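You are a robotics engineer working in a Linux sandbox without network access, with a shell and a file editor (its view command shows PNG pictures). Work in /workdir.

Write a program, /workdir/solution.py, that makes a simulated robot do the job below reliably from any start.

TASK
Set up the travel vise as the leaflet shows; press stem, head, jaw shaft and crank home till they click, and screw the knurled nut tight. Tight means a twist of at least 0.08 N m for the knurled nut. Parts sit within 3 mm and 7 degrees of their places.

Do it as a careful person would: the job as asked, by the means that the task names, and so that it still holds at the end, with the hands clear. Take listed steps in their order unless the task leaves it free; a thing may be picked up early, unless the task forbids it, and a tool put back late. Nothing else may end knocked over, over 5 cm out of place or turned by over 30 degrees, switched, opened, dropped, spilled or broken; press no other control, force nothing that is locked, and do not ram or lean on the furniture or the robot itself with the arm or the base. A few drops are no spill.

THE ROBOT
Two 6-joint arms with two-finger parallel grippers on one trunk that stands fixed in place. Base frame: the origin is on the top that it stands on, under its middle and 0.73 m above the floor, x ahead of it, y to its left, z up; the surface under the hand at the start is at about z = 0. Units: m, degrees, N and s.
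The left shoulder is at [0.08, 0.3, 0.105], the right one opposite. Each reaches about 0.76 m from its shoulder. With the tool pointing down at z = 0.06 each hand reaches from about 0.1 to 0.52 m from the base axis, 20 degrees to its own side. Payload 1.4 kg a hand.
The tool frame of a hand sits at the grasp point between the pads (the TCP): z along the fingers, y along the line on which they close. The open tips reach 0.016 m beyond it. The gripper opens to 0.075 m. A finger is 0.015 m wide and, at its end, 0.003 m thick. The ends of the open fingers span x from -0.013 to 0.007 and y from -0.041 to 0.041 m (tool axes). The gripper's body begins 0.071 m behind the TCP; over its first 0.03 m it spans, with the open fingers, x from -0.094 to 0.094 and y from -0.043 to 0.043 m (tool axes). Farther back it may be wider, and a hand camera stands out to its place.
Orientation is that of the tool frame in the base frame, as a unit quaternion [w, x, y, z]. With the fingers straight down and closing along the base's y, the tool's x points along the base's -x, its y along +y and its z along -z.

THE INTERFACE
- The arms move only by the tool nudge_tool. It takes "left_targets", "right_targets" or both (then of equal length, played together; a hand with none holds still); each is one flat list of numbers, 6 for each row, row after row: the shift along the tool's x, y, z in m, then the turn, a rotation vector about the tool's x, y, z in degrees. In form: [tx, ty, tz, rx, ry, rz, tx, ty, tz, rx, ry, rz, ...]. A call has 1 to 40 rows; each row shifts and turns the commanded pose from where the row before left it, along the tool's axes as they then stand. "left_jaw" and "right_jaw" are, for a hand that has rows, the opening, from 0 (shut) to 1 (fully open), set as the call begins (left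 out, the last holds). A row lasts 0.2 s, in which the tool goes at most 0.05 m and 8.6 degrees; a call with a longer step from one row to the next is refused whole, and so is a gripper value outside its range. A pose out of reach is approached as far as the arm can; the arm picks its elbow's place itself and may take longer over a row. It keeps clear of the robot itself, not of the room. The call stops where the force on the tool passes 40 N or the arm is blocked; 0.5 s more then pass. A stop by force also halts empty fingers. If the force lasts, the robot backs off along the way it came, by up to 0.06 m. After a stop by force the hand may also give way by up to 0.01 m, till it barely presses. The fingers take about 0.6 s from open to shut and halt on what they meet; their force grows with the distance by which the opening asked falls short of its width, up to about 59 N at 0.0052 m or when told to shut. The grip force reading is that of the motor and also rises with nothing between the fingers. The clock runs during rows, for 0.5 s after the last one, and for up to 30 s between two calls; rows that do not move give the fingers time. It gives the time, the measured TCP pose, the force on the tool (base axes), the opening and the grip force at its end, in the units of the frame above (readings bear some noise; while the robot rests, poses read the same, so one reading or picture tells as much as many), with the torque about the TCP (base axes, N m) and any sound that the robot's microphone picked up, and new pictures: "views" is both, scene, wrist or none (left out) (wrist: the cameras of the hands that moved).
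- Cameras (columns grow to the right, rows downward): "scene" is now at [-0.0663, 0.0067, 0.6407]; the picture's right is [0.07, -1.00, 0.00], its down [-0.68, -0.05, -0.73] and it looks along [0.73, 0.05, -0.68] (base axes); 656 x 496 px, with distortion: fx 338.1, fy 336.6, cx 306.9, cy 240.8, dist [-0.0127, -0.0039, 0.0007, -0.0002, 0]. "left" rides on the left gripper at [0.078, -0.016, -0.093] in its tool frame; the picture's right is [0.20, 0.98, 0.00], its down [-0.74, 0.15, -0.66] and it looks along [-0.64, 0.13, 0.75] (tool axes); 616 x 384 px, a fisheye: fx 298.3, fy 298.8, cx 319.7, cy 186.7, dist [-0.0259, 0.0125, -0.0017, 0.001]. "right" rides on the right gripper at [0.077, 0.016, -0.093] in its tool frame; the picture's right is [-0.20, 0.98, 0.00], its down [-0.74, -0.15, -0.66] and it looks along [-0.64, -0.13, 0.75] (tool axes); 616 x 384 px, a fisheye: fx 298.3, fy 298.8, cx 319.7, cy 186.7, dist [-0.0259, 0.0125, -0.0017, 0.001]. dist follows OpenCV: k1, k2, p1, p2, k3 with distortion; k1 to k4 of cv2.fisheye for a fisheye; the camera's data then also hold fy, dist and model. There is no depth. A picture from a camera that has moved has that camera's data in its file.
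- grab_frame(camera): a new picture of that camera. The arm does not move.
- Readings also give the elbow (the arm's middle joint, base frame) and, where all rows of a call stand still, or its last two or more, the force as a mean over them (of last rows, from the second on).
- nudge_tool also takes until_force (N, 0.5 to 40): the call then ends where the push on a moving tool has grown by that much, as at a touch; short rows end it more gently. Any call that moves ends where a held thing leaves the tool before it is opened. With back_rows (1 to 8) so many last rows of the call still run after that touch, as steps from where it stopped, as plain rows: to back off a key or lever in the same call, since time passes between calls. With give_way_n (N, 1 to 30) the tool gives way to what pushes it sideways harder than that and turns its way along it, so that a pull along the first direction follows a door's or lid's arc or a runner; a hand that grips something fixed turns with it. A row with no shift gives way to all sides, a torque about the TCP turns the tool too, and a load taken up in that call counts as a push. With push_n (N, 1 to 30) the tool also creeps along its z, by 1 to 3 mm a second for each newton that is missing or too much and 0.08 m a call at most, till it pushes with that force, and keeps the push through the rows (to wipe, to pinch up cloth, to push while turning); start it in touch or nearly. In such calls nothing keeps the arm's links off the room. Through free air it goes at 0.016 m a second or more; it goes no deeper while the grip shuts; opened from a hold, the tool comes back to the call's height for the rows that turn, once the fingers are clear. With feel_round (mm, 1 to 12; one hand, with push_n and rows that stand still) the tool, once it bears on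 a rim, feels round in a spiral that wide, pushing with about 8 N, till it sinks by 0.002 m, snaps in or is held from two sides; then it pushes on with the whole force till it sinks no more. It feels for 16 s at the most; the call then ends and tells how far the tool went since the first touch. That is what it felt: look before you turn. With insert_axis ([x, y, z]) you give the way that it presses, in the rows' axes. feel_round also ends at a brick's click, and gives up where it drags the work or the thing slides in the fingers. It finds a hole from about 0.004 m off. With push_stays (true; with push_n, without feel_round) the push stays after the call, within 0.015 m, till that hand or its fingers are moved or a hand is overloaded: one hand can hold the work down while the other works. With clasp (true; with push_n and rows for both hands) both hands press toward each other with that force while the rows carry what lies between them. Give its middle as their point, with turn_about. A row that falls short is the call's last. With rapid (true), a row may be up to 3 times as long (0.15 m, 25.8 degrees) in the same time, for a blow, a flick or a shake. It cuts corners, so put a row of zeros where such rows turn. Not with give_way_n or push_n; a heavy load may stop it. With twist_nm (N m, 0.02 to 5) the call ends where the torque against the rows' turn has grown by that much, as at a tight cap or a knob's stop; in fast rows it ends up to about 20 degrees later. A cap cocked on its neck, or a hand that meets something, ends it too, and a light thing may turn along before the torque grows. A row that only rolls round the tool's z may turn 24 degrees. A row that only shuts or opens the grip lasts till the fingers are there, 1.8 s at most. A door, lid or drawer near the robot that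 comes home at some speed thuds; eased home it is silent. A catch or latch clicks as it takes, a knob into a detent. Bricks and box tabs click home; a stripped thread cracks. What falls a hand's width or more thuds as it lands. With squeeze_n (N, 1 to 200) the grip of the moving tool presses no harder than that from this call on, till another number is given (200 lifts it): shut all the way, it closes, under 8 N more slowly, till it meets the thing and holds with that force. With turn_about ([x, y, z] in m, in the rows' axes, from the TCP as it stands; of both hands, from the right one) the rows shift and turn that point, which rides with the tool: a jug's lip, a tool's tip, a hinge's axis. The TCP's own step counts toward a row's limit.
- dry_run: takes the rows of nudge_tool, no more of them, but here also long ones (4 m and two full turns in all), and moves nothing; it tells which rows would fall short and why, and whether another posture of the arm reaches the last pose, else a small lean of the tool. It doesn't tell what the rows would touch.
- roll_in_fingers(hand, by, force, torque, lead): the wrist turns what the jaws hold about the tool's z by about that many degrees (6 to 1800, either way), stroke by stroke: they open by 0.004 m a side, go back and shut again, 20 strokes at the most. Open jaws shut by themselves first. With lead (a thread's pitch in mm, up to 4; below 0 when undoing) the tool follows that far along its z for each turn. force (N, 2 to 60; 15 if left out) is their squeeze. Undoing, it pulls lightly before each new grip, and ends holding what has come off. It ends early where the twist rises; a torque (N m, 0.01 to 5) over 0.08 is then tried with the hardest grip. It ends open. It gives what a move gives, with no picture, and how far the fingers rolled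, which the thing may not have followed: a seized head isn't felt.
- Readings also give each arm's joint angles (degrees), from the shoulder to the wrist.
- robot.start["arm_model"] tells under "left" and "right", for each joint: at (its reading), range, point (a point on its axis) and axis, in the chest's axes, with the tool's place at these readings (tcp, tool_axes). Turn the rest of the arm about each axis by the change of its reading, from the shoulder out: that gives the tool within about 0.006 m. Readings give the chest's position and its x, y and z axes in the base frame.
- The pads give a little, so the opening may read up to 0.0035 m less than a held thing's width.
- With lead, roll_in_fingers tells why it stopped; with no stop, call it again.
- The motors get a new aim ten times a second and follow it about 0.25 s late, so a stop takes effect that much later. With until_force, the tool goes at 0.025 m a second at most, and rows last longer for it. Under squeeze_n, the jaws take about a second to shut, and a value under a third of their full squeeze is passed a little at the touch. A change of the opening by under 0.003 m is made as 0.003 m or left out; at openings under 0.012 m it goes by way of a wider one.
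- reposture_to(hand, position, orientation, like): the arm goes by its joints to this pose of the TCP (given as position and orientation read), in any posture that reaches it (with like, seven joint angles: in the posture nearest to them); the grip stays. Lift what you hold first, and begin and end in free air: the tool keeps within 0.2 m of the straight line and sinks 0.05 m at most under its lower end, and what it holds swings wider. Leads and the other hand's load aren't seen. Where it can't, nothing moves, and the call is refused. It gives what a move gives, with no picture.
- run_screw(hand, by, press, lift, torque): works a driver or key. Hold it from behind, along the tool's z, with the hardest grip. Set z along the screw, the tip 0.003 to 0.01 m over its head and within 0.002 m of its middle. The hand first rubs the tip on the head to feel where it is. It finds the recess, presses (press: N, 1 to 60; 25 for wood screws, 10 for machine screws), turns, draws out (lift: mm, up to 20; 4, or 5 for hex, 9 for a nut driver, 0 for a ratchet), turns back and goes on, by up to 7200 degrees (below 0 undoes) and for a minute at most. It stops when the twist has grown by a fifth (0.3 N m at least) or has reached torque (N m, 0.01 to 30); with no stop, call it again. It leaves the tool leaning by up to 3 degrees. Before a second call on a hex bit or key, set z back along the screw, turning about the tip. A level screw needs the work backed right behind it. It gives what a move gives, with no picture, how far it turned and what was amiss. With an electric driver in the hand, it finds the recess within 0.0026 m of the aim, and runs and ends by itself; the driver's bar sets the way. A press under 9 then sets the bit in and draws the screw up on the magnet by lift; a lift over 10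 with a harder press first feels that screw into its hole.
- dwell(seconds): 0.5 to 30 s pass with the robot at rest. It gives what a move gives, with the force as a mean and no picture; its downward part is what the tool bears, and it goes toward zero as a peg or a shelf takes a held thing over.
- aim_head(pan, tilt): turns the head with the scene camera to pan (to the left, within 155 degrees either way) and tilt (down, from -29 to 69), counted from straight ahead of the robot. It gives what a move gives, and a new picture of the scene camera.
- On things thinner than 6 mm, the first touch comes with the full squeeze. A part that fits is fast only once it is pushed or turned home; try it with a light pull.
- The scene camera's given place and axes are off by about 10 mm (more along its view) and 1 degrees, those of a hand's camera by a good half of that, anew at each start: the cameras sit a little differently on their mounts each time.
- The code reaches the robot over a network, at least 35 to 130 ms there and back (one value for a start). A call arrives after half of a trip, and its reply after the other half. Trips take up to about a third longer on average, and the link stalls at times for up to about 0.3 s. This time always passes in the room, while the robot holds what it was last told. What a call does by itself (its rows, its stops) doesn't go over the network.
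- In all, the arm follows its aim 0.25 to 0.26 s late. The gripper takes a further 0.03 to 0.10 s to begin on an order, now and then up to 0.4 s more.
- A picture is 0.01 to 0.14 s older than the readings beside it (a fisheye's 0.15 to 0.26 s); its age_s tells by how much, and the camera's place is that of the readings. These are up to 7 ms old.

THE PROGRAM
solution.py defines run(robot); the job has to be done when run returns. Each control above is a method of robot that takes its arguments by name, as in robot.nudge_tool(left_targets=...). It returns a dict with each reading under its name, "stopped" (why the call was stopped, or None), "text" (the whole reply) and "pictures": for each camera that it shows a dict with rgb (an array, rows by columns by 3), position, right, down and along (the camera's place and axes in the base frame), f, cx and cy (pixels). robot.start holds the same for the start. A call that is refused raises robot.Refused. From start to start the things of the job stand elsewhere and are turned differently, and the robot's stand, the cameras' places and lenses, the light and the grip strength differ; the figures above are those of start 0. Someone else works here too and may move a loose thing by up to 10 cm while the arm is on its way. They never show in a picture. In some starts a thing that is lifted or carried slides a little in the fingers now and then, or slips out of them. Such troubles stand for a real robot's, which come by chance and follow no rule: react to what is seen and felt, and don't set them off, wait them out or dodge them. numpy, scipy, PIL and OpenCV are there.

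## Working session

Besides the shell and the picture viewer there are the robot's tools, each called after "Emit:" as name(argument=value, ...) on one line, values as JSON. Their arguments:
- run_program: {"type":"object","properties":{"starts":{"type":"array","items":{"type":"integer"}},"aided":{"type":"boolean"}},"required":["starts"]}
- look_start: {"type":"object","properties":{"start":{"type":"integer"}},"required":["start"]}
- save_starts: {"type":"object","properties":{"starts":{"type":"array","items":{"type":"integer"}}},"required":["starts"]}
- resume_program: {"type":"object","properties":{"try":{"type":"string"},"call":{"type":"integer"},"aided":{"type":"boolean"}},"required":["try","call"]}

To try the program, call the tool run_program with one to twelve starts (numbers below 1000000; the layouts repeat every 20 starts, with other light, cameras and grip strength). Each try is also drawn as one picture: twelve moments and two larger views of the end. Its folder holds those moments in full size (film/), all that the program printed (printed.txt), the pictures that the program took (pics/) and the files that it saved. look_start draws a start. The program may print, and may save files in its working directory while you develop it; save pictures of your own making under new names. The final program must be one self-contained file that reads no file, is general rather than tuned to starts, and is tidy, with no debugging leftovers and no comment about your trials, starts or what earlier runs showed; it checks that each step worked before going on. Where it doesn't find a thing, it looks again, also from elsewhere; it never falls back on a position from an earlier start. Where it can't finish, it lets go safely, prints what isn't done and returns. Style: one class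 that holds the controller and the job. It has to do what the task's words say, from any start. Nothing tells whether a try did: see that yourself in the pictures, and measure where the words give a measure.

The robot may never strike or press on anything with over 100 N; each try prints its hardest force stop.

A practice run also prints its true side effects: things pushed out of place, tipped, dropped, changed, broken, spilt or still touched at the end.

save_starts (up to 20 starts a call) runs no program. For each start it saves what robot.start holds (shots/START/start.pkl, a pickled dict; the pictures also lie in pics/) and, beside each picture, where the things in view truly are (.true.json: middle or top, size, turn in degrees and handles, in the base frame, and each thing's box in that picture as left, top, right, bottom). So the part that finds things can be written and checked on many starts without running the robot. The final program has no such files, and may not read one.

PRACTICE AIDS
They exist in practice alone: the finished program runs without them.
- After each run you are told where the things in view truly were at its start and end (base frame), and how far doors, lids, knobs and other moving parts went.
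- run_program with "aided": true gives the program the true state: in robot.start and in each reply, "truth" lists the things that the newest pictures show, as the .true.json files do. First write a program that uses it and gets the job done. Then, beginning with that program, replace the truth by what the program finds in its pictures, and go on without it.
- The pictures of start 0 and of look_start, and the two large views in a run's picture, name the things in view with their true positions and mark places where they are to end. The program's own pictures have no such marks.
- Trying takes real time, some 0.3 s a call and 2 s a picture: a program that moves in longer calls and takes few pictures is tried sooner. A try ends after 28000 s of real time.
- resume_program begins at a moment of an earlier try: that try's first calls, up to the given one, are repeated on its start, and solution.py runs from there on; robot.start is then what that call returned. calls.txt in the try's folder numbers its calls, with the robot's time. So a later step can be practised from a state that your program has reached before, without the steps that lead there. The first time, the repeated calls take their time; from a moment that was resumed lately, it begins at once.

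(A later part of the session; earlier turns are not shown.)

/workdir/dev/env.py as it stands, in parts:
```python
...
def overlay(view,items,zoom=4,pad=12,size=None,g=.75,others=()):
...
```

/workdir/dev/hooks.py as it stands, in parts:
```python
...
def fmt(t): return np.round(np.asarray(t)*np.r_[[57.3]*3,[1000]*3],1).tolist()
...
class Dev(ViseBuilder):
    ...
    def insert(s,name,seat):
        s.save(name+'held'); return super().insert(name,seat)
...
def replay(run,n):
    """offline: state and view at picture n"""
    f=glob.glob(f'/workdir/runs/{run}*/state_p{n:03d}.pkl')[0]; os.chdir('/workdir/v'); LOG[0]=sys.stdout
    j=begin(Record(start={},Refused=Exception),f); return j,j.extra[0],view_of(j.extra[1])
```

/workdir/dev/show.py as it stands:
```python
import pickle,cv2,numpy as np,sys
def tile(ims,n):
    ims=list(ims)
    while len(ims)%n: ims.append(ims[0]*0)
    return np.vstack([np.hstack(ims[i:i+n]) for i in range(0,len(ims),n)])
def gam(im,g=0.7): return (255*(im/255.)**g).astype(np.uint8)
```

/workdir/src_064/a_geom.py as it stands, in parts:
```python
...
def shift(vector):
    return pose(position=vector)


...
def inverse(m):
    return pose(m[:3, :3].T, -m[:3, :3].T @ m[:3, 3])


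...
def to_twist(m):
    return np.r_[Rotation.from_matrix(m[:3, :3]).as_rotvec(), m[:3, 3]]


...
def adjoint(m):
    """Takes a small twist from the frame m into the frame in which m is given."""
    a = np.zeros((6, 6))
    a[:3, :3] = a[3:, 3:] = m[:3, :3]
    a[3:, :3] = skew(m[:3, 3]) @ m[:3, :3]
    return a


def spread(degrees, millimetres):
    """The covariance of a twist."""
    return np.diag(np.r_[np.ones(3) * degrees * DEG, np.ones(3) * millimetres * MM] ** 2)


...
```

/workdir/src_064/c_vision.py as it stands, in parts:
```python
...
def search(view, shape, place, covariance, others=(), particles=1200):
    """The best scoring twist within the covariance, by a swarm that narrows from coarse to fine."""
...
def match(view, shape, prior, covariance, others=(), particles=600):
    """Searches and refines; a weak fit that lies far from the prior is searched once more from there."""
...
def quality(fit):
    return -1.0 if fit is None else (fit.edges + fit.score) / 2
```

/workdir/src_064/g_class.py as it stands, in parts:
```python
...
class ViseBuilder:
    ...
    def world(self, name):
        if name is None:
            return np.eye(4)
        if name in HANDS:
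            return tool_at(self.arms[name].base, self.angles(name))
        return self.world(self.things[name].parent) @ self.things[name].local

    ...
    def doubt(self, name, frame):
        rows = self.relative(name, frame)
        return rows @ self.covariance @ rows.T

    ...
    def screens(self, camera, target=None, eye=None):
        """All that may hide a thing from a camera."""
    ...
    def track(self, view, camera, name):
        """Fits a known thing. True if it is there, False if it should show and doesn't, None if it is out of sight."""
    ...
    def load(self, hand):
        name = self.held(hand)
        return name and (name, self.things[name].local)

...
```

View /workdir/v/a.jpg

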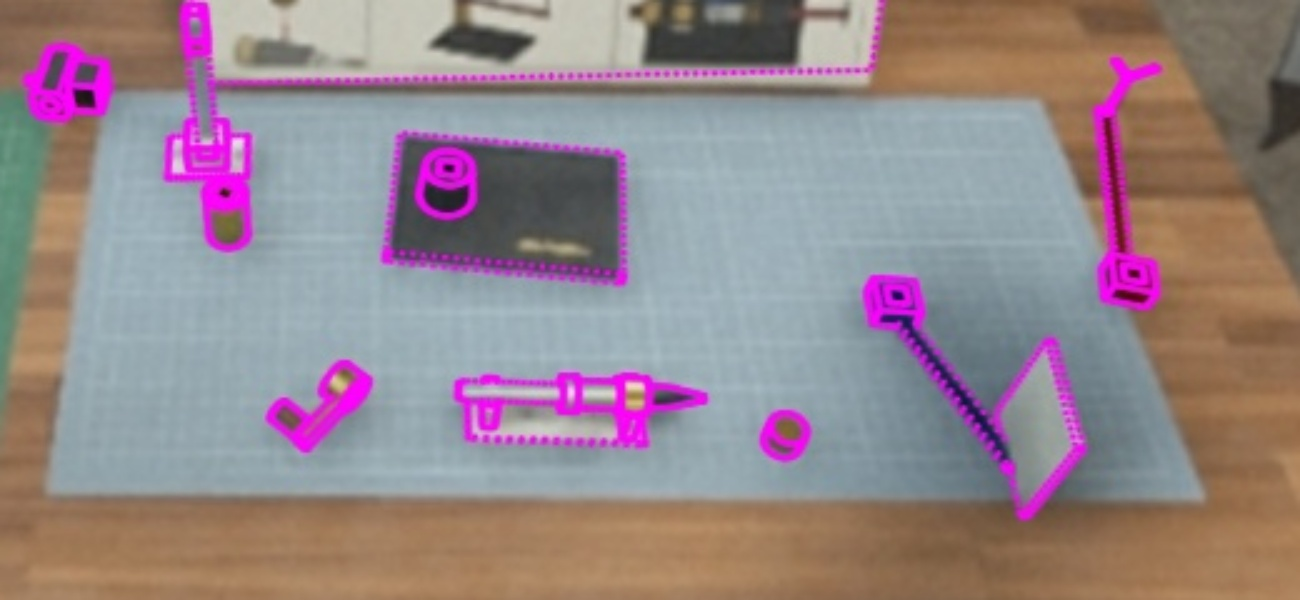

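```bash
cd /workdir && grep -n -B22 -A14 "passed its limit" runs/066_start219/log.txt | cut -c1-240 | head -70
```

```text
48- settle 98 104 [-0.0, -3.0, 0.6, -11.8, 0.3, 1.6]
49- look 105 l stem 66 d1.5,4.1  
50- look 106 r pede 74 MISS ['stem']
51- settle 106 112 [-0.1, -2.7, 0.5, -11.3, 1.3, 2.2]
52- look 113 l stem 66 d2.6,1.8  
53- look 114 r pede 75 MISS ['stem']
54- settle 114 120 [0.1, -2.7, 0.6, -11.2, 0.2, 1.5]
55-  128 feed 37.6 37.2/1N 36.8/2N 37.4/2N at 37.4 side [-1.8, 4.1] rot [2.4, -1.0, -1.7]
56-  148 seek  at 38.1 side [-0.9, -6.7] rot [1.4, 0.6, 0.7]
57-  164 feed 37.4 37.0/1N 37.2/0N .. 35.4/4N 35.5/4N 34.7/4N 35.6/4N 35.2/4N 35.4/4N 35.8/4N 34.5/4N 35.6/4N at 35.6 side [-1.0, 4.7] rot [3.4, 0.8, 0.5]
58- look 165 l stem 66 d5.4,15.2  
59- look 174 l stem 62 d0.4,2.4  
60- look 175 r pede 82 d1.6,0.2  
61- settle 175 181 [-0.2, -1.4, 0.4, -5.6, 0.8, 0.8]
62- look 182 l stem 58 d3.0,1.7  
63- look 183 r pede 81 MISS ['stem']
64- settle 183 189 [0.0, -1.0, -0.1, -3.6, 1.0, 0.9]
65- look 190 l stem 67 d1.0,0.9  
66- look 191 r pede 81 MISS ['stem']
67- settle 191 197 [0.1, -0.7, 0.2, -3.1, -0.3, 0.3]
68- look 198 l stem 69 d6.5,11.6  
69- look 199 r pede 81 MISS ['stem']
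70:   # 200 nudge_tool stopped in row 7 (left hand): the force on the tool passed its limit at 46 N (the readings are from after the stop); the commanded pose is now the measured one left hand out of reach, approached as far as the arm can:
71:TROUBLE 200 stopped in row 7 (left hand): the force on the tool passed its limit at 46 N (the readings are from after the stop); the commanded pose is now the measured one drive < glide < settle < settle < engage < insert < insert < moun
72-== checkpoint t200 call 200 t 257.9 offs [[-1.9, -0.1, -0.5, 0.8, -2.5, 0.3], [-1.0, 1.1, -0.7, 3.2, 0.7, 0.6]]
73- look 221 l   
74- spot 221 left stem True stem 65 d3.4,7.3 at [285.1, 147.6, 8.4] yaw -49.2 err [-5.9, 0.6, 3.4] tyaw -77.0 tilt 90 0.3s
75-PLAN stem left grip 550 seat 2 open 34 q [-23.0, 33.0, 90.0, 72.0, 92.0, -33.0] -> [-70.0, -18.0, 161.0, -43.0, 94.0, 1.0] [178.0, -59.0, 10.0] [ 0. -0.  1.] 0.3s
76- settle 222 225 [-0.4, -0.1, 0.1, -0.3, -1.9, 1.9]
77- look 226 l stem 91 d2.1,2.5; rest 90 d3.7,0.4  
78- look 229 l stem 89 d1.7,1.6; rest 89  
79- settle 230 236 [-0.2, -0.3, 0.1, 0.2, 1.4, -2.2]
80- jaw 237 left 0 -> 8.9 52.8
81- look 239 l stem 88 d1.9,3.0; rest 92 d0.8,0.1  
82-== checkpoint stemheld call 239 t 311.7 offs [[-1.6, -0.2, -0.4, 0.5, -2.4, 0.5], [-1.3, 1.1, -0.7, 3.3, 0.8, 0.5]]
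83- look 249 l stem 77 d0.3,1.0  
84- look 250 r pede 79 d1.5,0.2; stem 84 d5.9,0.7  
85- look 253 l stem 72  
```

```bash
cd /workdir && python - <<'EOF'
import cv2,numpy as np,glob
a=cv2.imread('runs/065_start215/pics/005_right.png')[::-1,::-1]
b=cv2.imread(sorted(glob.glob('runs/066_start215/pics/00[3-9]_right.png'))[0])[::-1,::-1]
c=cv2.imread('runs/065_start215/film/01_37s.png'); 
d=cv2.imread('runs/065_start215/film/00_0s.png')
print(c.shape)
cv2.imwrite('v/a.jpg',np.vstack([np.hstack([a,b]),np.hstack([cv2.resize(x,(616,466)) for x in (d,c)])]))
EOF
sed -n 25,50p runs/066_start219/log.txt | cut -c1-240; sed -n 70,72p runs/066_start219/log.txt
```

```text
(400, 640, 3)
PLAN pedestal left grip 10 seat 0 open 46 q [-28.0, 1.0, 127.0, 53.0, 90.0, 82.0] -> [-77.0, 27.0, 94.0, 59.0, 90.0, 89.0] [185.0, -60.0, 0.0] [ 0. -0.  1.] 0.0s
 look 43 l pede 86 d0.6,0.2  
 look 45 l pede 85 d0.9,0.1  
 jaw 48 left 0 -> 30.7 52.9
 look 50 l pede 83 d0.6,0.6; rest 83 d2.8,0.6  
 look 54 l pede 71  
 look 63 l pede 83 d3.6,0.3  
STEP set_pedestal True at [192.1, -92.9, 16.0] yaw -76.1 err [-2.9, 3.1, 0.0] tyaw -73.0 tilt 0
== checkpoint set_pedestal call 63 t 105.4 offs [[-0.8, -0.0, -0.5, 0.8, -2.2, 2.6], [-0.3, 0.5, -0.0, 3.4, 1.0, 1.2]]
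 look 65 l   
 spot 65 left stem True stem 70 d7.5,1.6 at [485.0, 222.0, 59.8] yaw -92.1 err [-0.0, 2.0, -0.2] tyaw -90.0 tilt 0 0.2s
PLAN stem left grip 51 seat 1 open 34 q [-11.0, 18.0, 97.0, 36.0, 85.0, -8.0] -> [-70.0, 6.0, 110.0, 35.0, 93.0, 5.0] [183.0, -59.0, 10.0] [-0. -0.  1.] 0.0s
 look 68 l stem 73 d1.7,0.7  
 look 70 l stem 68  
 jaw 78 left 0 -> 9.2 52.6
 look 80 l stem 72 d0.8,0.3  
== checkpoint stemheld call 80 t 127.2 offs [[-1.2, -0.1, -0.4, 0.6, -2.4, 1.9], [-0.4, 0.5, -0.0, 3.3, 1.0, 1.0]]
 settle 82 88 [-0.3, -3.8, 0.3, -16.9, 0.8, -1.0]
 look 89 l stem 74 d9.6,29.4; pede 86 d5.4,1.1  
 look 90 r pede 68 d8.0,1.4  
 settle 90 96 [-0.3, -3.7, 0.2, -14.7, -0.1, 2.1]
 look 97 l stem 69 d4.4,12.2; rest 62  
 look 98 r pede 71 d0.7,0.6  
 settle 98 104 [-0.0, -3.0, 0.6, -11.8, 0.3, 1.6]
 look 105 l stem 66 d1.5,4.1  
 look 106 r pede 74 MISS ['stem']
   # 200 nudge_tool stopped in row 7 (left hand): the force on the tool passed its limit at 46 N (the readings are from after the stop); the commanded pose is now the measured one left hand out of reach, approached as far as the arm can: row 7 (row 7: the arm would meet the robot's body; short by 0.005 m and 1.0 degrees) | stopped in row 7 (left hand): the force on the tool passed its limit at 46 N (the readings are from after the stop); the commanded pose is now the measured one
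TROUBLE 200 stopped in row 7 (left hand): the force on the tool passed its limit at 46 N (the readings are from after the stop); the commanded pose is now the measured one drive < glide < settle < settle < engage < insert < insert < mount
== checkpoint t200 call 200 t 257.9 offs [[-1.9, -0.1, -0.5, 0.8, -2.5, 0.3], [-1.0, 1.1, -0.7, 3.2, 0.7, 0.6]]
```

View /workdir/v/a.jpg

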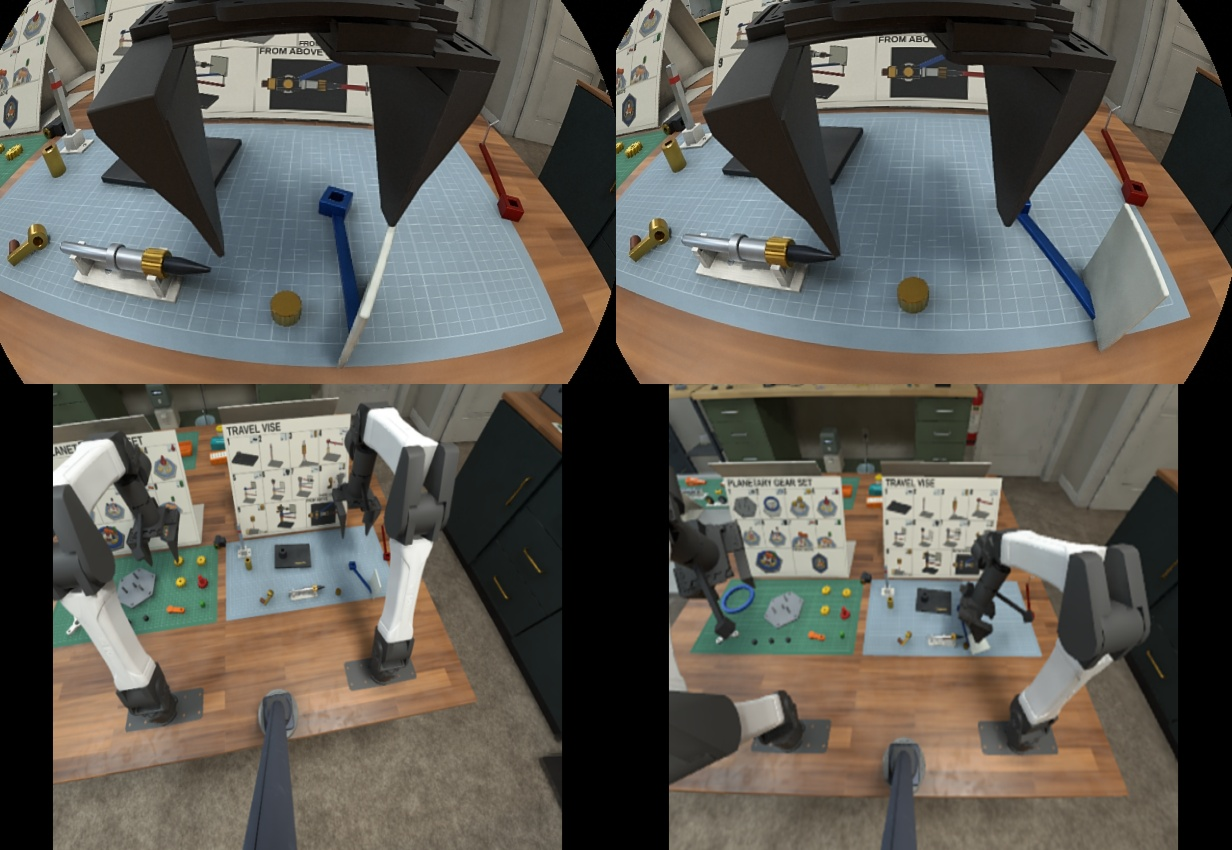

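```bash
cd /workdir && cat > dev/osheet.py <<'EOF'
import sys, cv2, numpy as np, glob, os
run, *names = sys.argv[1:]
tiles = []
for n in names:
    f = glob.glob(f'/workdir/runs/{run}/o{n}*.jpg')[0]
    im = np.ascontiguousarray(cv2.resize(cv2.imread(f), (700, 436), interpolation=cv2.INTER_AREA))
    cv2.putText(im, os.path.basename(f)[:-4], (5, 20), 0, 0.7, (0, 255, 255), 2)
    tiles.append(im)
while len(tiles) % 2: tiles.append(tiles[0] * 0)
cv2.imwrite('/workdir/v/a.jpg', np.vstack([np.hstack(tiles[i:i + 2]) for i in range(0, len(tiles), 2)]))
EOF
python dev/osheet.py 066_start219 080 089 090 106 165 199
```

```text
(no output)
```

View /workdir/v/a.jpg

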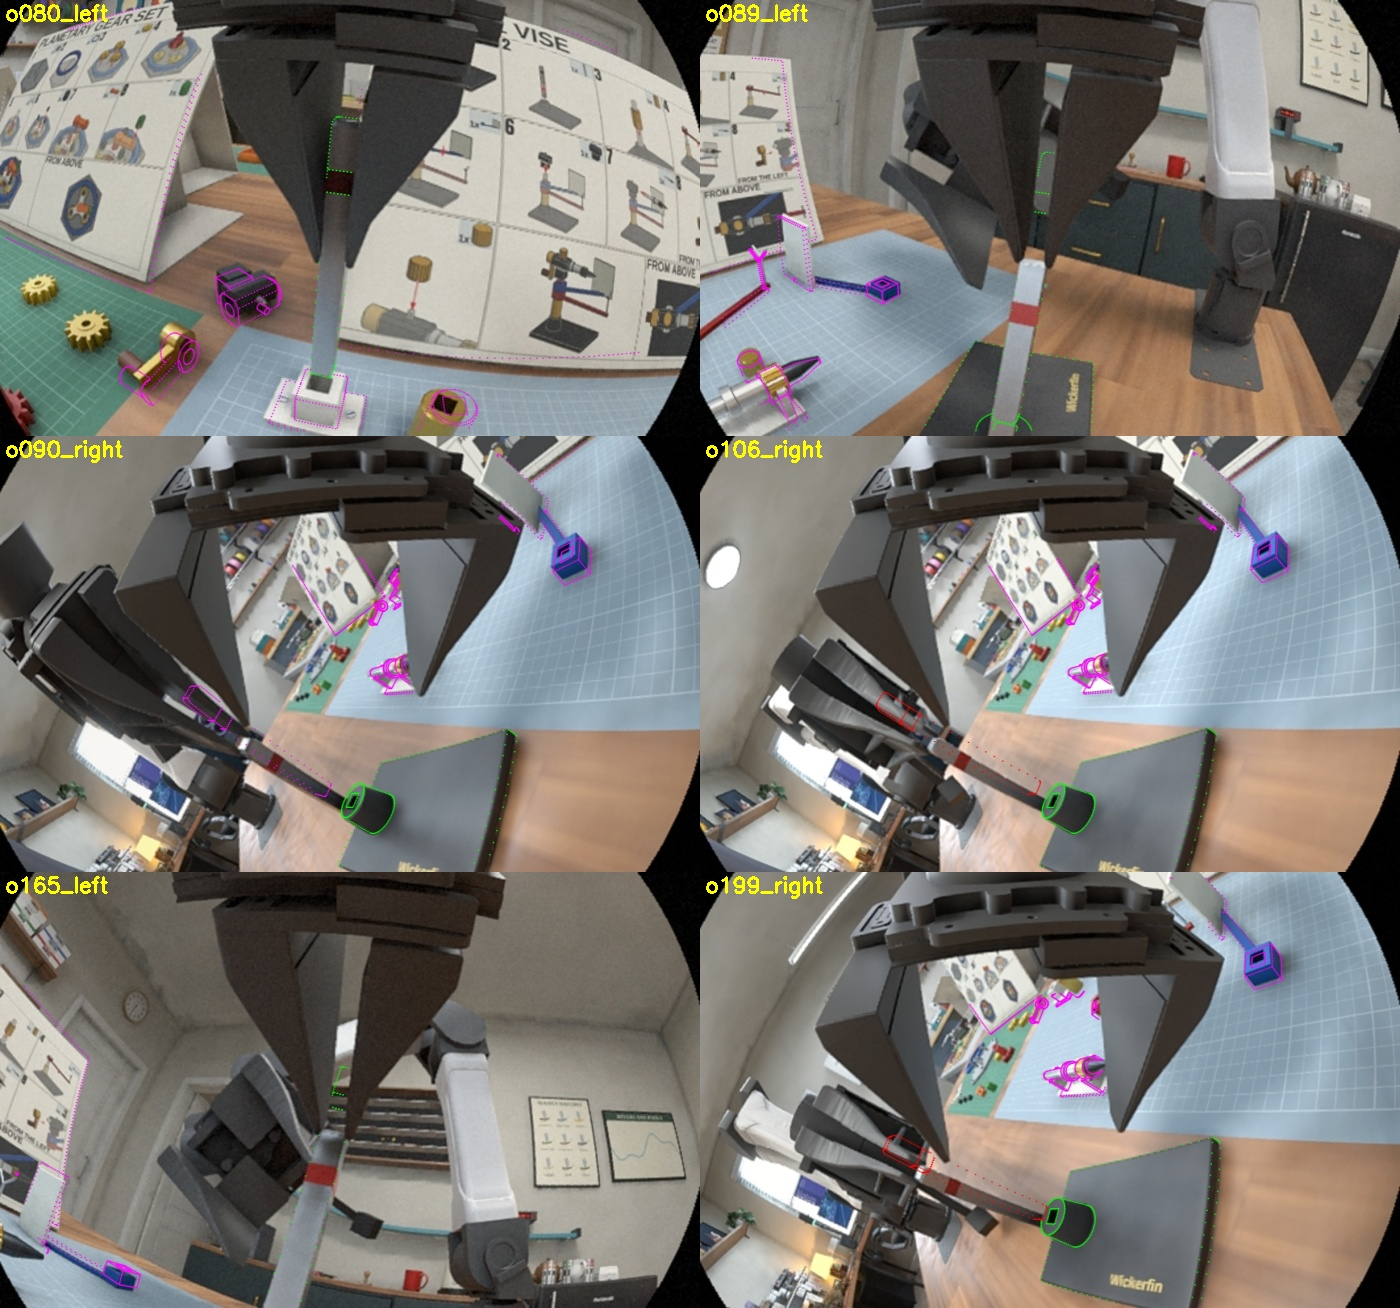

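```bash
cd /workdir && python - <<'EOF'
import json,numpy as np,glob
for n in ['166_left','177_left','187_left','191_left','195_left','204_left','225_left','235_left']:
    p=json.load(open(f'runs/065_start215/pics/{n}.json')); print(n,np.round(np.array(p['position'])*1000,1),np.round(p['along'],3))
import os
print(' '.join(sorted(os.path.basename(f)[:-4] for f in glob.glob('runs/065_start213/pics/*.png'))[:50]))
EOF
python dev/sheet.py 065_start215 166 177 187 188 191 192 195 196 204 205 225 235
```

```text
166_left [351.   51.  143.2] [ 0.934  0.158 -0.319]
177_left [363.2  49.3 153. ] [ 0.932  0.167 -0.322]
187_left [144.7  59.4 151.3] [ 0.347 -0.917 -0.199]
191_left [143.9  56.6 151.3] [ 0.384 -0.885 -0.262]
195_left [145.7  51.3 157.4] [ 0.385 -0.866 -0.319]
204_left [144.2  51.6 160.7] [ 0.38  -0.855 -0.352]
225_left [146.7  54.4 144.1] [ 0.36  -0.886 -0.294]
235_left [143.2  76.1 139.9] [ 0.339 -0.925 -0.172]
000_left 000_right 000_scene 002_scene 005_right 009_right 011_right 023_right 032_right 048_right 050_left 055_left 061_left 064_left 071_left 081_left 082_right 090_left 091_right 094_left 095_right 098_left 099_right 1210_right 141_left 153_left 156_left 159_left 168_left 197_left 201_right 206_right 209_right 216_right 226_right 227_left 231_right 232_left 259_right 316_right 318_right 324_right 327_right 333_right 341_right 342_left 349_right 350_left 384_right 403_right
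```

View /workdir/v/a.jpg

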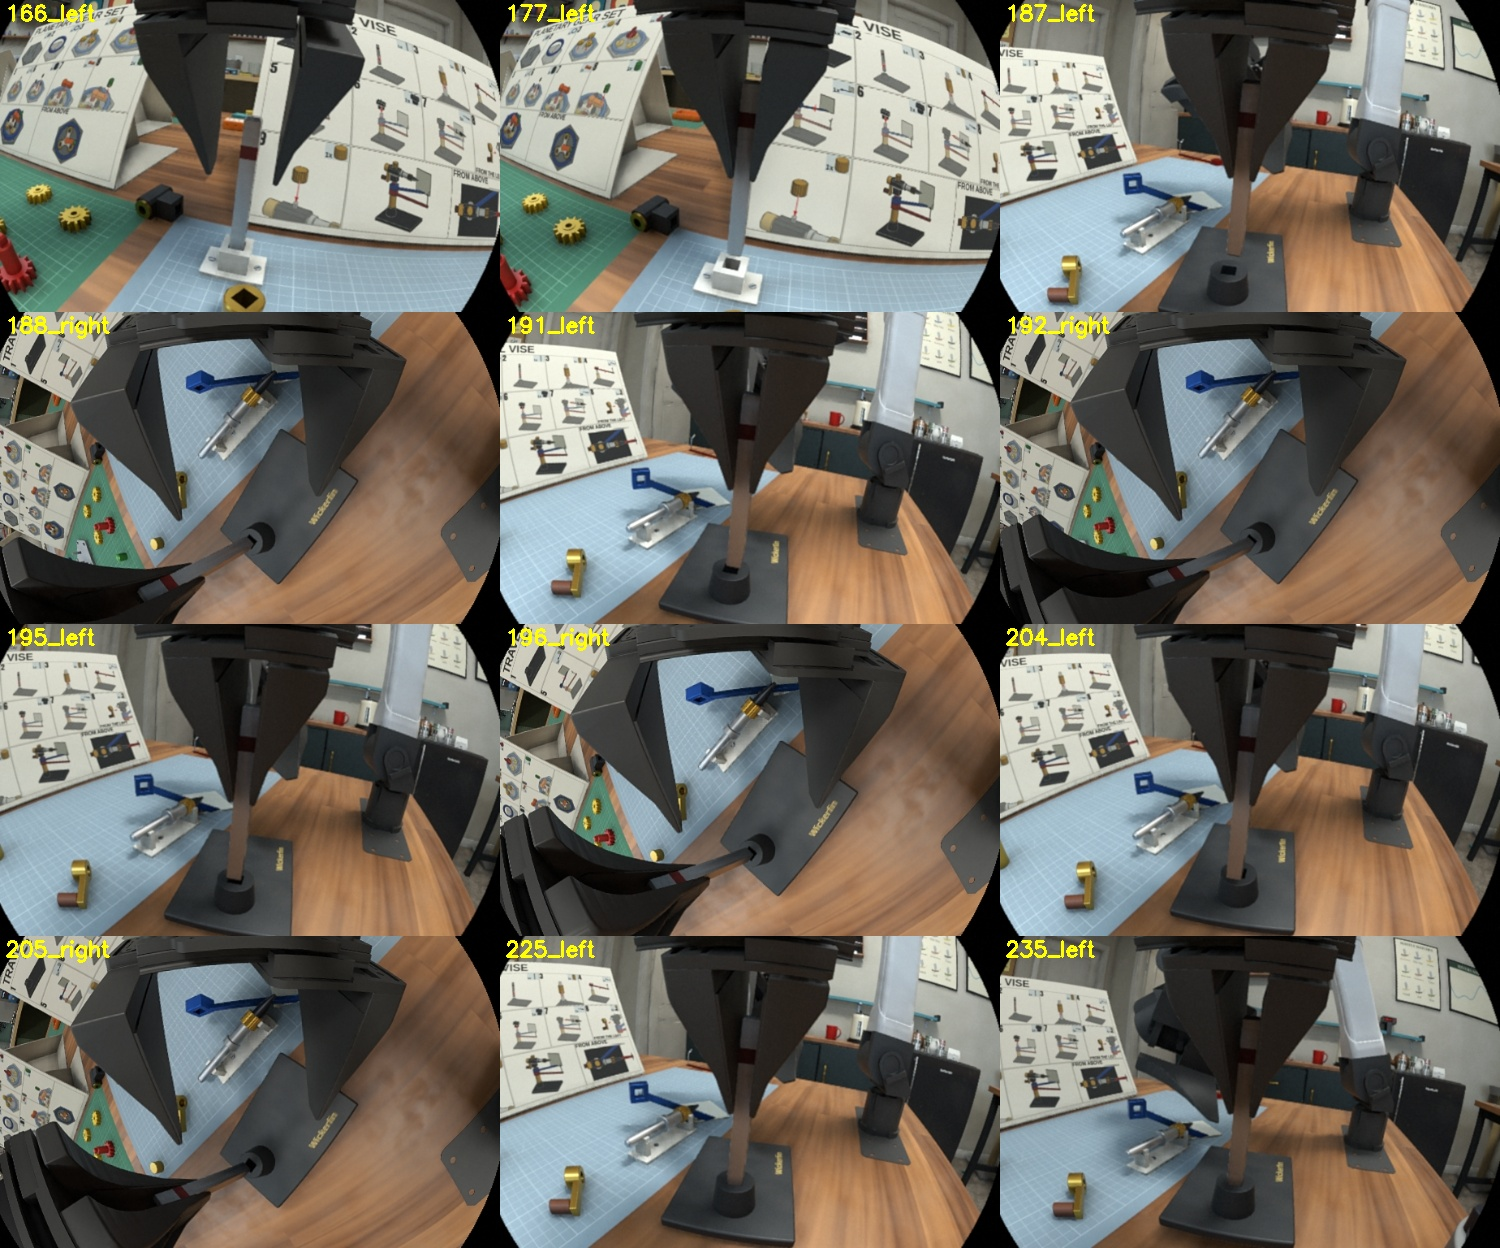

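```bash
cd /workdir && cat > dev/t61.py <<'EOF'
import glob,re,sys
for f in sorted(glob.glob('/workdir/runs/0[56][0-9]_start*/log.txt')):
    if int(f.split('/')[-2][:3])<57: continue
    on=False; out=[]
    for l in open(f):
        if 'checkpoint stemheld' in l: on=True; out.append('|')
        if l.startswith('STEP stem'): break
        if on:
            m=re.match(r' look \d+ (\w) (.*)',l)
            if m:
                s=re.search(r'stem (\d+)( d([\d.]+),([\d.]+))?',m[2])
                out.append(m[1]+(s[1]+(f'({s[4]})' if s[2] and float(s[4])>2.5 else '') if s else 'X' if 'stem' in m[2] else '-'))
            elif 'settle' in l: out.append('S')
            elif ' seek ' in l: out.append('seek')
            elif 'TROUBLE' in l: out.append('TR')
    if out: print(f.split('/')[-2][:12].replace('start',''),' '.join(out)[:170])
EOF
python dev/t61.py
```

```text
062_100 | l70 r67 l71 r65 seek l69 l73
062_101 | TR r- l- l69 l75 S l77 l80 l- l78(2.9) l74 S l83(3.8) l73 l- r80 r76 S r60 | r69 l82 r65 l77 seek r66 r66 l83 r65 l79 r67 r75 r68 r69 r73 | r75
062_112 | r77 l72 r75 l76 r79(6.6) l79(6.2) r75 l77 r70 r83 l72 l62 l61 | l67
062_113 | l81 r60 l81 r- l75 r48 seek l81 l84(3.9) r77(2.6) l77 r80(2.6) l77(3.0) r79(7.6) l85(8.5) r77 seek l81 l81
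062_114 | l70 r79 l62 r80 l63 l63 l65 l68 l70(2.7) | l63
062_115 | l76(7.2) r83(3.8) l74 r79 seek l81 l71(2.8) l73 l78 l82(6.6) | l74(5.0)
062_116 | l68 rX l67 rX l66 l70
062_117 | l76 r79 l76 r80 l74 l82
062_118 | r81 l82 r77 l83 r72 r84
062_119 | l80 r83(4.5) l84(5.2) r81(2.9) l76(2.8) r78 l76 l87
062_121 | l72 r84 l78(5.5) r82 l73(4.6) r78(8.8) l75 r83 l74 l71
062_141 | l71 r81 l71(4.6) r80 l77 r71 l81 r79(5.6) seek l70(5.2) S l71(8.7) r62 S l78(2.9) r75 l75(5.9) r73 l74 r74 seek l78 l78 l74 l80 l74 | l81
063_161 | l78 r72 l71 r68 l74(3.1) r64 l72 r72(3.3) l77(9.8) l71(3.9)
063_162 | TR r- r- l93 l92 l85 l83 l- r80(3.7) r76 S r60 | r73 l80 r72 l77 r72 r77 r72 r71 r69 | r72
063_163 | l70 r78(3.4) l66 r68 l75 r76 l72 r68 l69 l74(2.6) l78 l76 l74 | l73
063_164 | l73 r75 l72 r76(10.8) l84(15.6) r68 l70 r65 l69 l77 l81 S l83 l75 | l76
063_165 | l74 r72 l76 r79 l77 r78 l77(8.8) l74(4.8)
063_168 | l67 r74 l70 r80 l58 l68
063_170 | lX l- r76(11.2) l71(3.6) r71 l70 r72 seek l70 l74(2.6)
063_172 | r74 l74 r75 l75 r70 r75(2.8)
063_173 | l79 r81 l78 r82 l80 r77 l77 l69 l75 l76 l79 | l77
063_176 | l79(3.3) r77 l79(7.8) r69 l78 r81(6.4) l78(4.4) r78(4.5) seek l72(3.4) l72
063_178 | r67 l84 r63 l83 r68 r72(2.8)
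063_179 | l70 r74 l76 r78 l76(4.8) l81(3.4) l75 l79 l75 | l75
066_204 | l62 r71 l65 r66 l61 l81
066_213 | l74 r84 l71 r81 l68 l76
066_215 | l67 r81 l69 r82 l66 l68 l71 l75 l70 | l65
066_219 | S l74(29.4) r- S l69(12.2) r- S l66(4.1) rX S l66 rX S seek l66(15.2) l62 r- S l58 rX S l67 rX S l69(11.6) rX S l- S l91 l89 S l88(3.0) | l77 r84 l72 r82 seek l71(4.9) 
```

```bash
cd /workdir && python dev/sheet.py 065_start213 071 081 082 090 091 094 098 099 141
```

```text
(no output)
```

View /workdir/v/a.jpg

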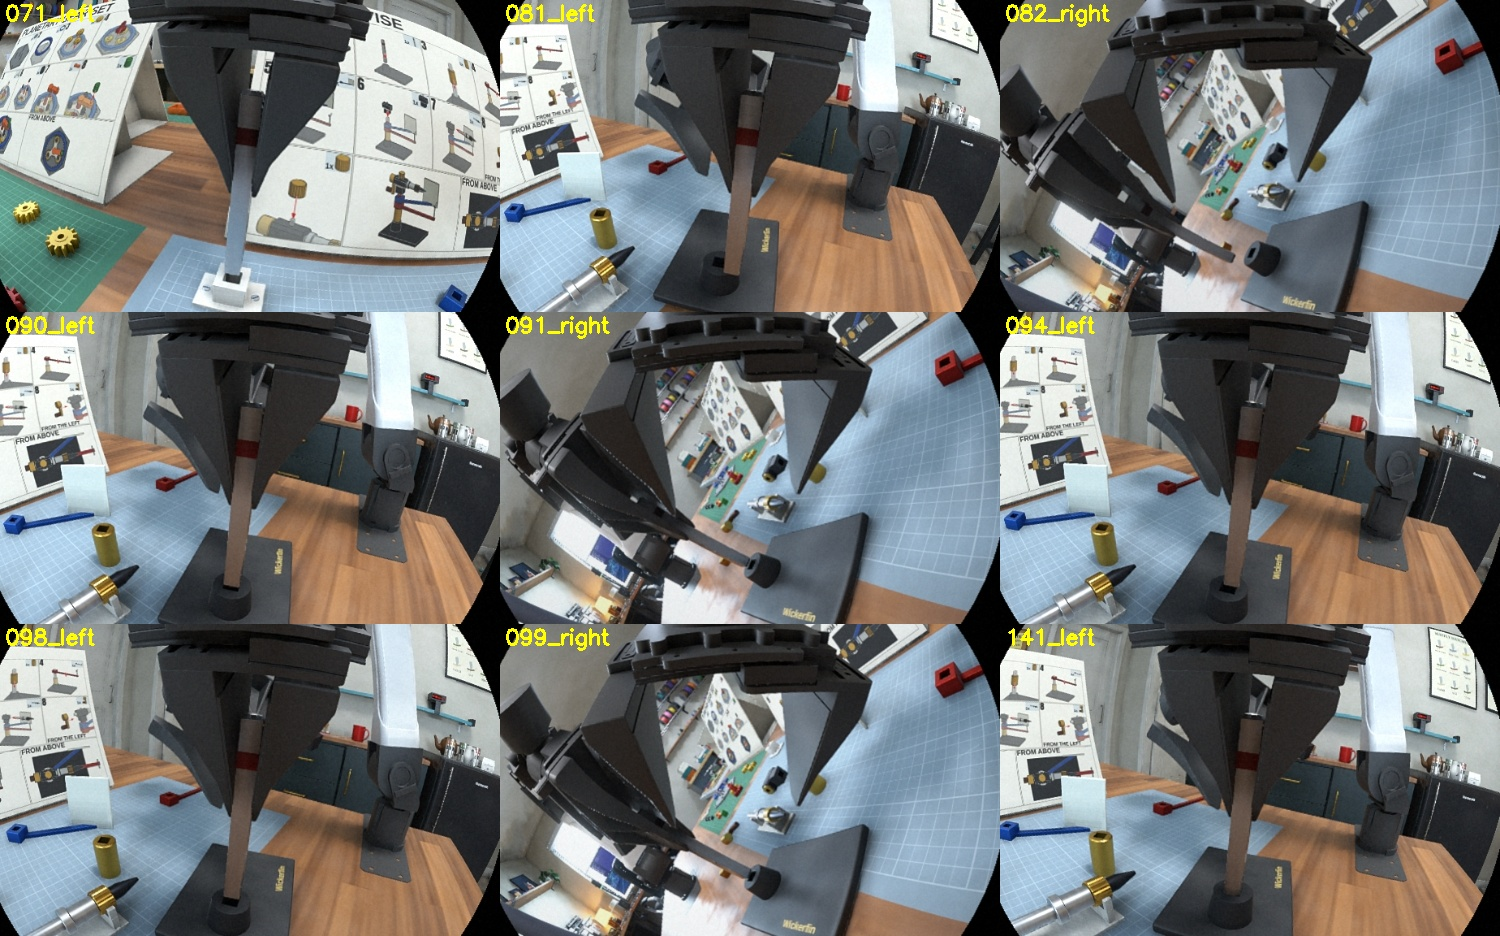

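```bash
cd /workdir && for r in 063_start176 063_start164; do awk '/checkpoint stemheld/{on=1} on{print} /STEP stem/{exit}' runs/$r/log.txt | cut -c1-170 | head -18; done; cat dev/env.py | cut -c1-200
```

```text
== checkpoint stemheld call 124 t 177.0 offs [[-0.9, 0.3, -0.4, -1.5, 0.2, 0.1], [-2.0, 0.4, 0.2, 1.2, 0.1, 0.6]]
 look 134 l stem 79 d7.1,3.3; pede 89 d3.5,0.6  
 look 135 r pede 73 d4.4,0.8; stem 77 d3.7,1.7  
 look 139 l stem 79 d3.3,7.8; pede 86 d1.7,0.4  
 look 140 r pede 74; stem 69 d1.8,1.7  
 look 145 l stem 78 d0.1,1.0; pede 88 d1.6,0.2  
 look 146 r pede 75; stem 81 d3.3,6.4  
 look 151 l stem 78 d2.2,4.4; pede 88 d1.2,0.2  
 look 152 r pede 74; stem 78 d0.2,4.5  
  164 feed 22.8 22.8 22.7/1N 22.3/2N 22.5/2N at 22.5 side [-0.0, 0.7] rot [1.5, -1.4, -1.8]
  167 seek  at 18.5 side [-0.8, 2.7] rot [0.4, 0.1, -2.7]
  169 feed 17.1 15.4 at 15.4 side [0.0, 2.8] rot [0.5, -0.3, -0.1]
 look 170 l stem 72 d1.1,3.4; pede 82 d1.8,0.3  
  179 feed 9.7 9.4 9.5/1N 9.4/2N 9.0/3N 1.8/3N 1.7/2N 1.5/3N at 1.5 side [-0.7, 2.4] rot [0.9, 0.1, 0.6]
   # 187 nudge_tool None heard: snap
  188 press 1.1/6N 0.9/8N 0.5/10N -0.1/12N -0.5/14N -1.0/16N -1.5/18N -2.2/20N 0.7 at 0.7 side [0.6, 2.7] rot [0.1, -0.1, 1.3]
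 look 193 l stem 72 d2.8,2.3; pede 80 d1.5,0.2  
  193 left True at -0.2 side [0.1, -0.0] rot [-0.6, 1.8, -0.5]
== checkpoint stemheld call 96 t 140.7 offs [[-1.2, 0.1, -0.7, -0.8, -2.2, 2.7], [0.0, 0.8, -0.3, -2.1, -1.1, -3.8]]
 look 103 l stem 73 d3.6,2.0; pede 89 d1.8,0.4  
 look 104 r pede 68 d6.7,1.4; stem 75 d1.9,1.1  
 look 107 l stem 72; pede 88 d1.1,0.3  
 look 108 r pede 65 d0.7,0.2; stem 76 d11.1,10.8  
 look 111 l stem 84 d4.3,15.6; pede 83 d1.6,0.3  
 look 112 r pede 69; stem 68 d2.7,1.7  
 look 117 l stem 70 d0.9,0.8; pede 90 d1.2,0.2  
 look 118 r pede 66; stem 65 d0.9,0.4  
  134 feed 22.0 19.5/1N 19.3/0N 17.8/2N 17.8/1N 17.5/2N 17.6/2N 16.3/2N at 16.3 side [-0.9, 1.2] rot [1.0, -1.5, -1.7]
 look 135 l stem 69; pede 86  
  146 feed 16.5 16.7/1N 16.3/2N 15.4/3N 15.4/3N 15.5/3N 15.3/3N 15.2/3N 15.0/3N 15.5/3N at 15.5 side [-0.5, 0.3] rot [-1.1, 1.5, -0.1]
 look 151 l stem 77 d3.9,2.2; pede 87 d0.8,0.1  
  151 left True at 1.3 side [0.1, 0.0] rot [-0.3, 2.0, -0.7]
PLAN stem left grip 87 seat 0 open 34 q [-70.0, 9.0, 105.0, 38.0, 94.0, 6.0] -> [-70.0, 7.0, 109.0, 35.0, 93.0, 5.0] [185.0, -62.0, 10.0] [-0. -0.  1.] 0.0s
 look 155 l stem 81 d0.7,0.4; pede 85  
 settle 155 158 [0.2, 0.1, 0.1, 1.5, -0.2, 1.5]
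 look 159 l stem 83 d0.8,0.5; pede 82  
import os; os.environ["OMP_NUM_THREADS"]=os.environ["OPENBLAS_NUM_THREADS"]="1"
import sys,pickle,json,time,glob; sys.path.insert(0,'/workdir/dev')
from show import tile,gam
SRC=''.join(open(f).read() for f in sorted(glob.glob('/workdir/src/[a-y]_*.py')))
_f=f'/tmp/src_{__import__("zlib").crc32(SRC.encode())}.py'; open(_f,'w').write(SRC); exec(compile(SRC,_f,'exec'))
np.set_printoptions(precision=2,suppress=True,linewidth=170)
def overlay(view,items,zoom=4,pad=12,size=None,g=.75,others=()):
    S=[outline(view,s,p,others) for s,p in items]; px=np.vstack([s.pixels for s in S])
    if len(px)==0: return np.zeros((size[1],size[0],3),np.uint8) if size else None
    lo=px.min(0)-pad;hi=px.max(0)+pad
    if size: zoom=min(size[0]/(hi-lo)[0],size[1]/(hi-lo)[1],8); wh=np.array(size)
    else: wh=((hi-lo)*zoom).astype(int)
    c=(lo+hi)/2; sg=-1 if view.fisheye else 1
    A=np.c_[np.eye(2)*zoom*sg,wh/2-c*zoom*sg]
    im=cv2.warpAffine(gam(view.rgb[...,::-1],g),A,tuple(int(x) for x in wh),flags=cv2.INTER_CUBIC)
    for s in S:
        for p,o in zip(s.pixels,s.outer): cv2.circle(im,tuple(np.rint((A@np.r_[p,1])*16).astype(int)),14,(0,255,0) if o else (255,0,255),-1,cv2.LINE_AA,4)
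    return im
TRUE={'pedestal':'vise pedestal','stem':'square stem','sleeve':'brass sleeve','rest':'bobbin rest','screen':'sight screen','head':'vise head','shaft':'jaw shaft','crank':'rotary crank','nut':'knurled 
def true_pose(n,t):
    R=turn(Z,t['yaw'])
    if n=='head': R=R@turn(X,90)
    if n=='shaft': R=R@turn(Z,180)
    if n=='crank': R=R@turn(Z,90)@turn(X,-90)@turn(X,-7.1)
    return shift(t['centre'])@R@shift(-MODELS[n].middle)
```

```bash
cd /workdir && cat > dev/t62.py <<'EOF'
"""t62.py NAME RUN n...: prior / tight fit / loose fit of a held part"""
import sys; sys.path.insert(0,'/workdir/dev')
from hooks import *
name,run,*ns=sys.argv[1:]; ims=[]
for n in map(int,ns):
    j,cam,view=replay(run,n); eye=EYES[cam]; shape=MODELS[name]
    if cam==j.things[name].parent: pass
    else: j.track(view,cam,'pedestal')
    others=j.screens(cam,name); prior=inverse(j.world(eye))@j.world(name)
    cov=j.doubt(name,eye)+spread(.3,.4); fit=match(view,shape,prior,cov,others)
    pads=adjoint(inverse(j.things[name].local)@shift(PAD)); loose=pads@spread([6,8,4],[4,1,4])@pads.T
    mv=match(view,shape,prior,cov+loose,others)
    print(n,cam,'sd',fmt(np.sqrt(np.diag(cov))),*[f'\n    {quality(f):.2f} e{f.edges:.2f} c{f.score:.2f} share {f.seen.share:.2f} {fmt(to_twist(inverse(prior)@f.place))}' for f in (fit,mv) if f])
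    for p in (fit.place,mv.place): ims.append(overlay(view,[(shape,p)],size=(380,620),pad=25,others=others))
cv2.imwrite('/workdir/v/a.jpg',tile(ims,4))
EOF
python dev/t62.py stem 063_start164 107 108 111 112
```

```text
107 left sd [0.9, 0.7, 1.2, 0.7, 1.0, 0.5] 
    0.72 e0.71 c0.74 share 0.74 [-0.2, 0.0, -0.8, 0.3, -0.6, 0.2] 
    0.73 e0.71 c0.74 share 0.74 [-0.1, 0.0, -2.1, 0.3, -0.9, 0.3]
108 right sd [0.7, 0.6, 1.0, 0.6, 1.0, 0.6] 
    0.69 e0.72 c0.66 share 0.59 [0.0, -0.5, -0.3, -0.0, -0.5, 0.9] 
    0.76 e0.79 c0.73 share 0.74 [9.1, -1.0, -5.7, 1.9, 20.7, -0.2]
111 left sd [2.3, 1.2, 2.2, 1.1, 3.1, 0.7] 
    0.71 e0.63 c0.79 share 0.65 [-5.8, 1.3, 1.7, -2.7, -8.0, 0.3] 
    0.84 e0.81 c0.87 share 0.65 [-15.2, -0.1, 4.5, -0.5, -18.6, 0.7]
112 right sd [1.1, 0.9, 1.7, 0.8, 1.3, 0.8] 
    0.68 e0.74 c0.62 share 0.83 [0.3, 1.4, -1.3, -0.3, -1.6, 1.6] 
    0.74 e0.80 c0.68 share 0.74 [4.2, 0.9, -3.4, 0.5, 2.9, 3.7]
```

View /workdir/v/a.jpg

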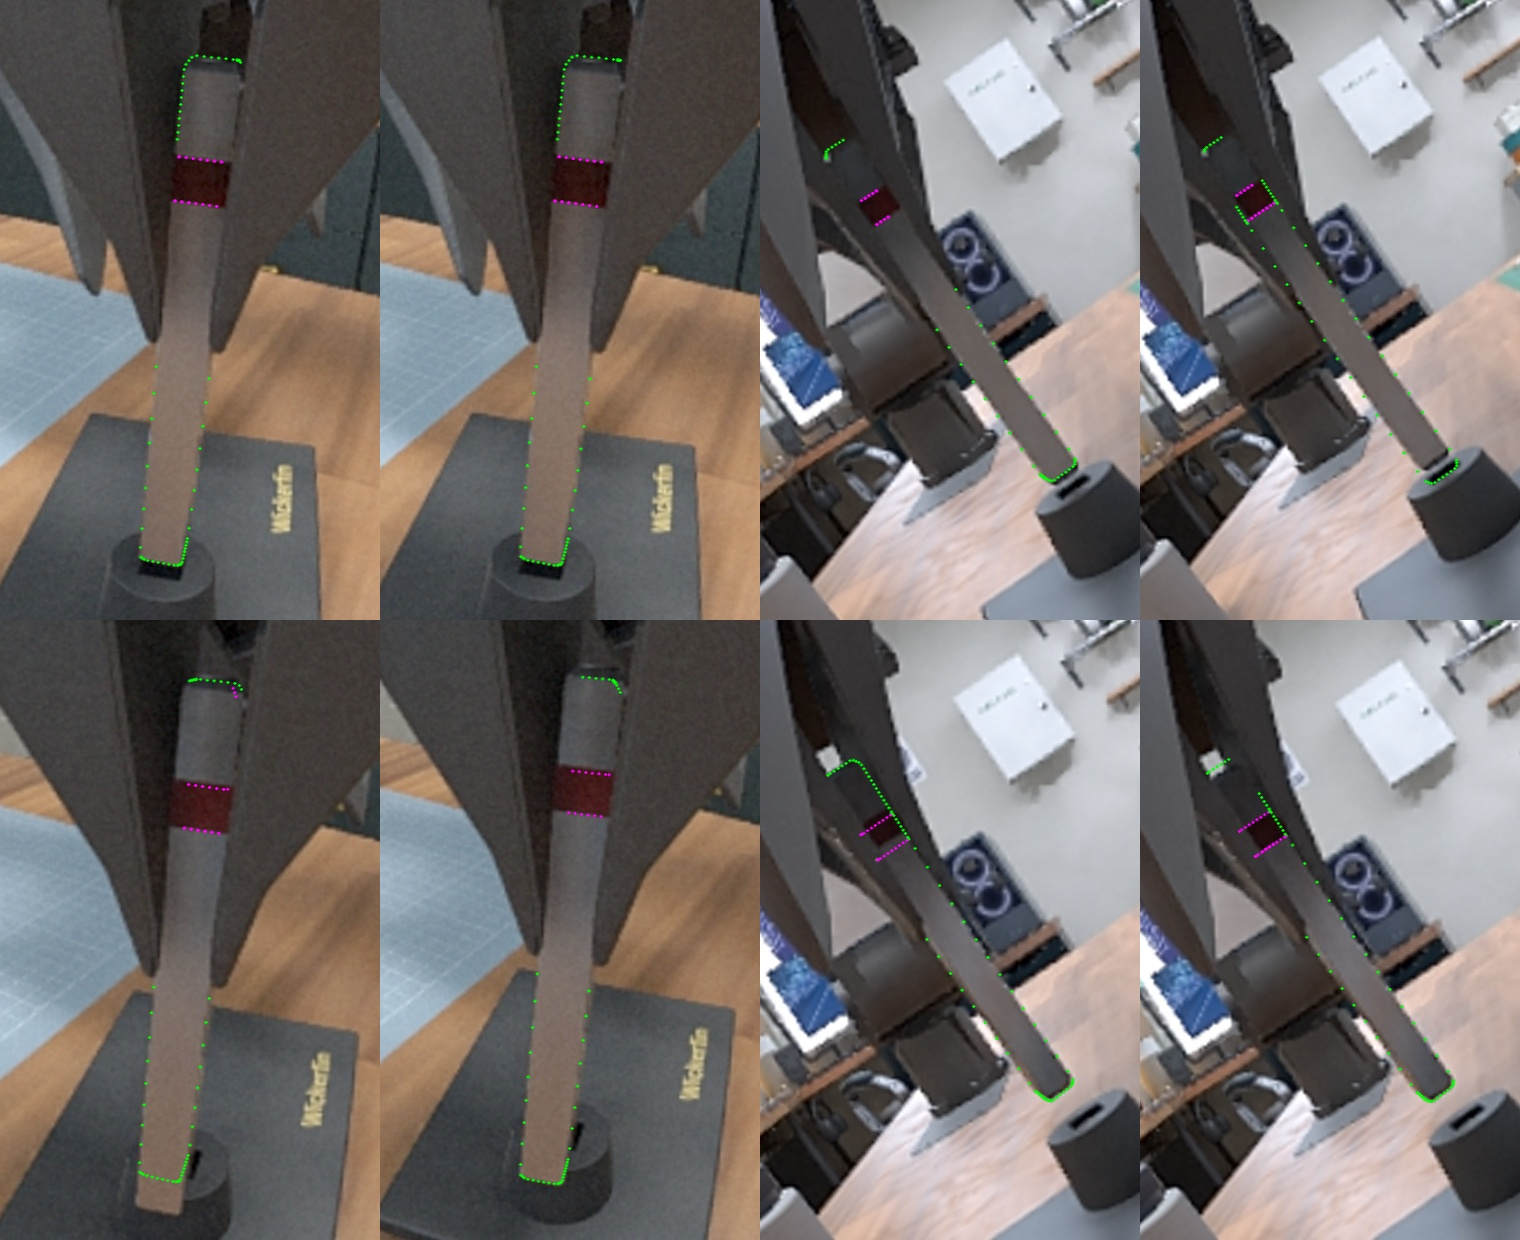

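```bash
cd /workdir && ls runs/063_start164/pics | head -8; ls runs/063_start164/pics | grep -c true; du -sh runs; df -h . | tail -1; python - <<'EOF'
import sys; sys.path.insert(0,'/workdir/dev')
from hooks import *
j,cam,view=replay('063_start164',108)
print(j.now.keys()); print([t for t in j.now.get('truth',[]) if 'stem' in t['name']]); print(j.extra[1].keys())
EOF
```

```text
000_left.json
000_left.png
000_right.json
000_right.png
000_scene.json
000_scene.png
002_scene.json
002_scene.png
0
29G	runs
/dev/vda        252G   30G   52G  37% /
dict_keys(['stopped', 'text', 't', 'left_position', 'left_orientation', 'left_force', 'left_ft_torque', 'left_gripper_width', 'left_grasp_force', 'left_joint angles', 'left_elbow', 'right_position', 'right_orientation', 'right_force', 'right_ft_torque', 'right_gripper_width', 'right_grasp_force', 'right_joint angles', 'right_elbow', "left joints allow a turn about the tool's z of", 'chest position', 'chest axes', 'head pan, tilt', 'truth'])
[{'name': 'square stem', 'centre': [0.176, -0.063, 0.091], 'size': [0.01, 0.01, 0.112], 'yaw': -168.0, 'tilt': 1, 'foot_top_z': [0.035, 0.148]}]
dict_keys(['position', 'right', 'down', 'along', 'f', 'cx', 'cy', 'fy', 'dist', 'model', 'age_s', 'rgb'])
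```

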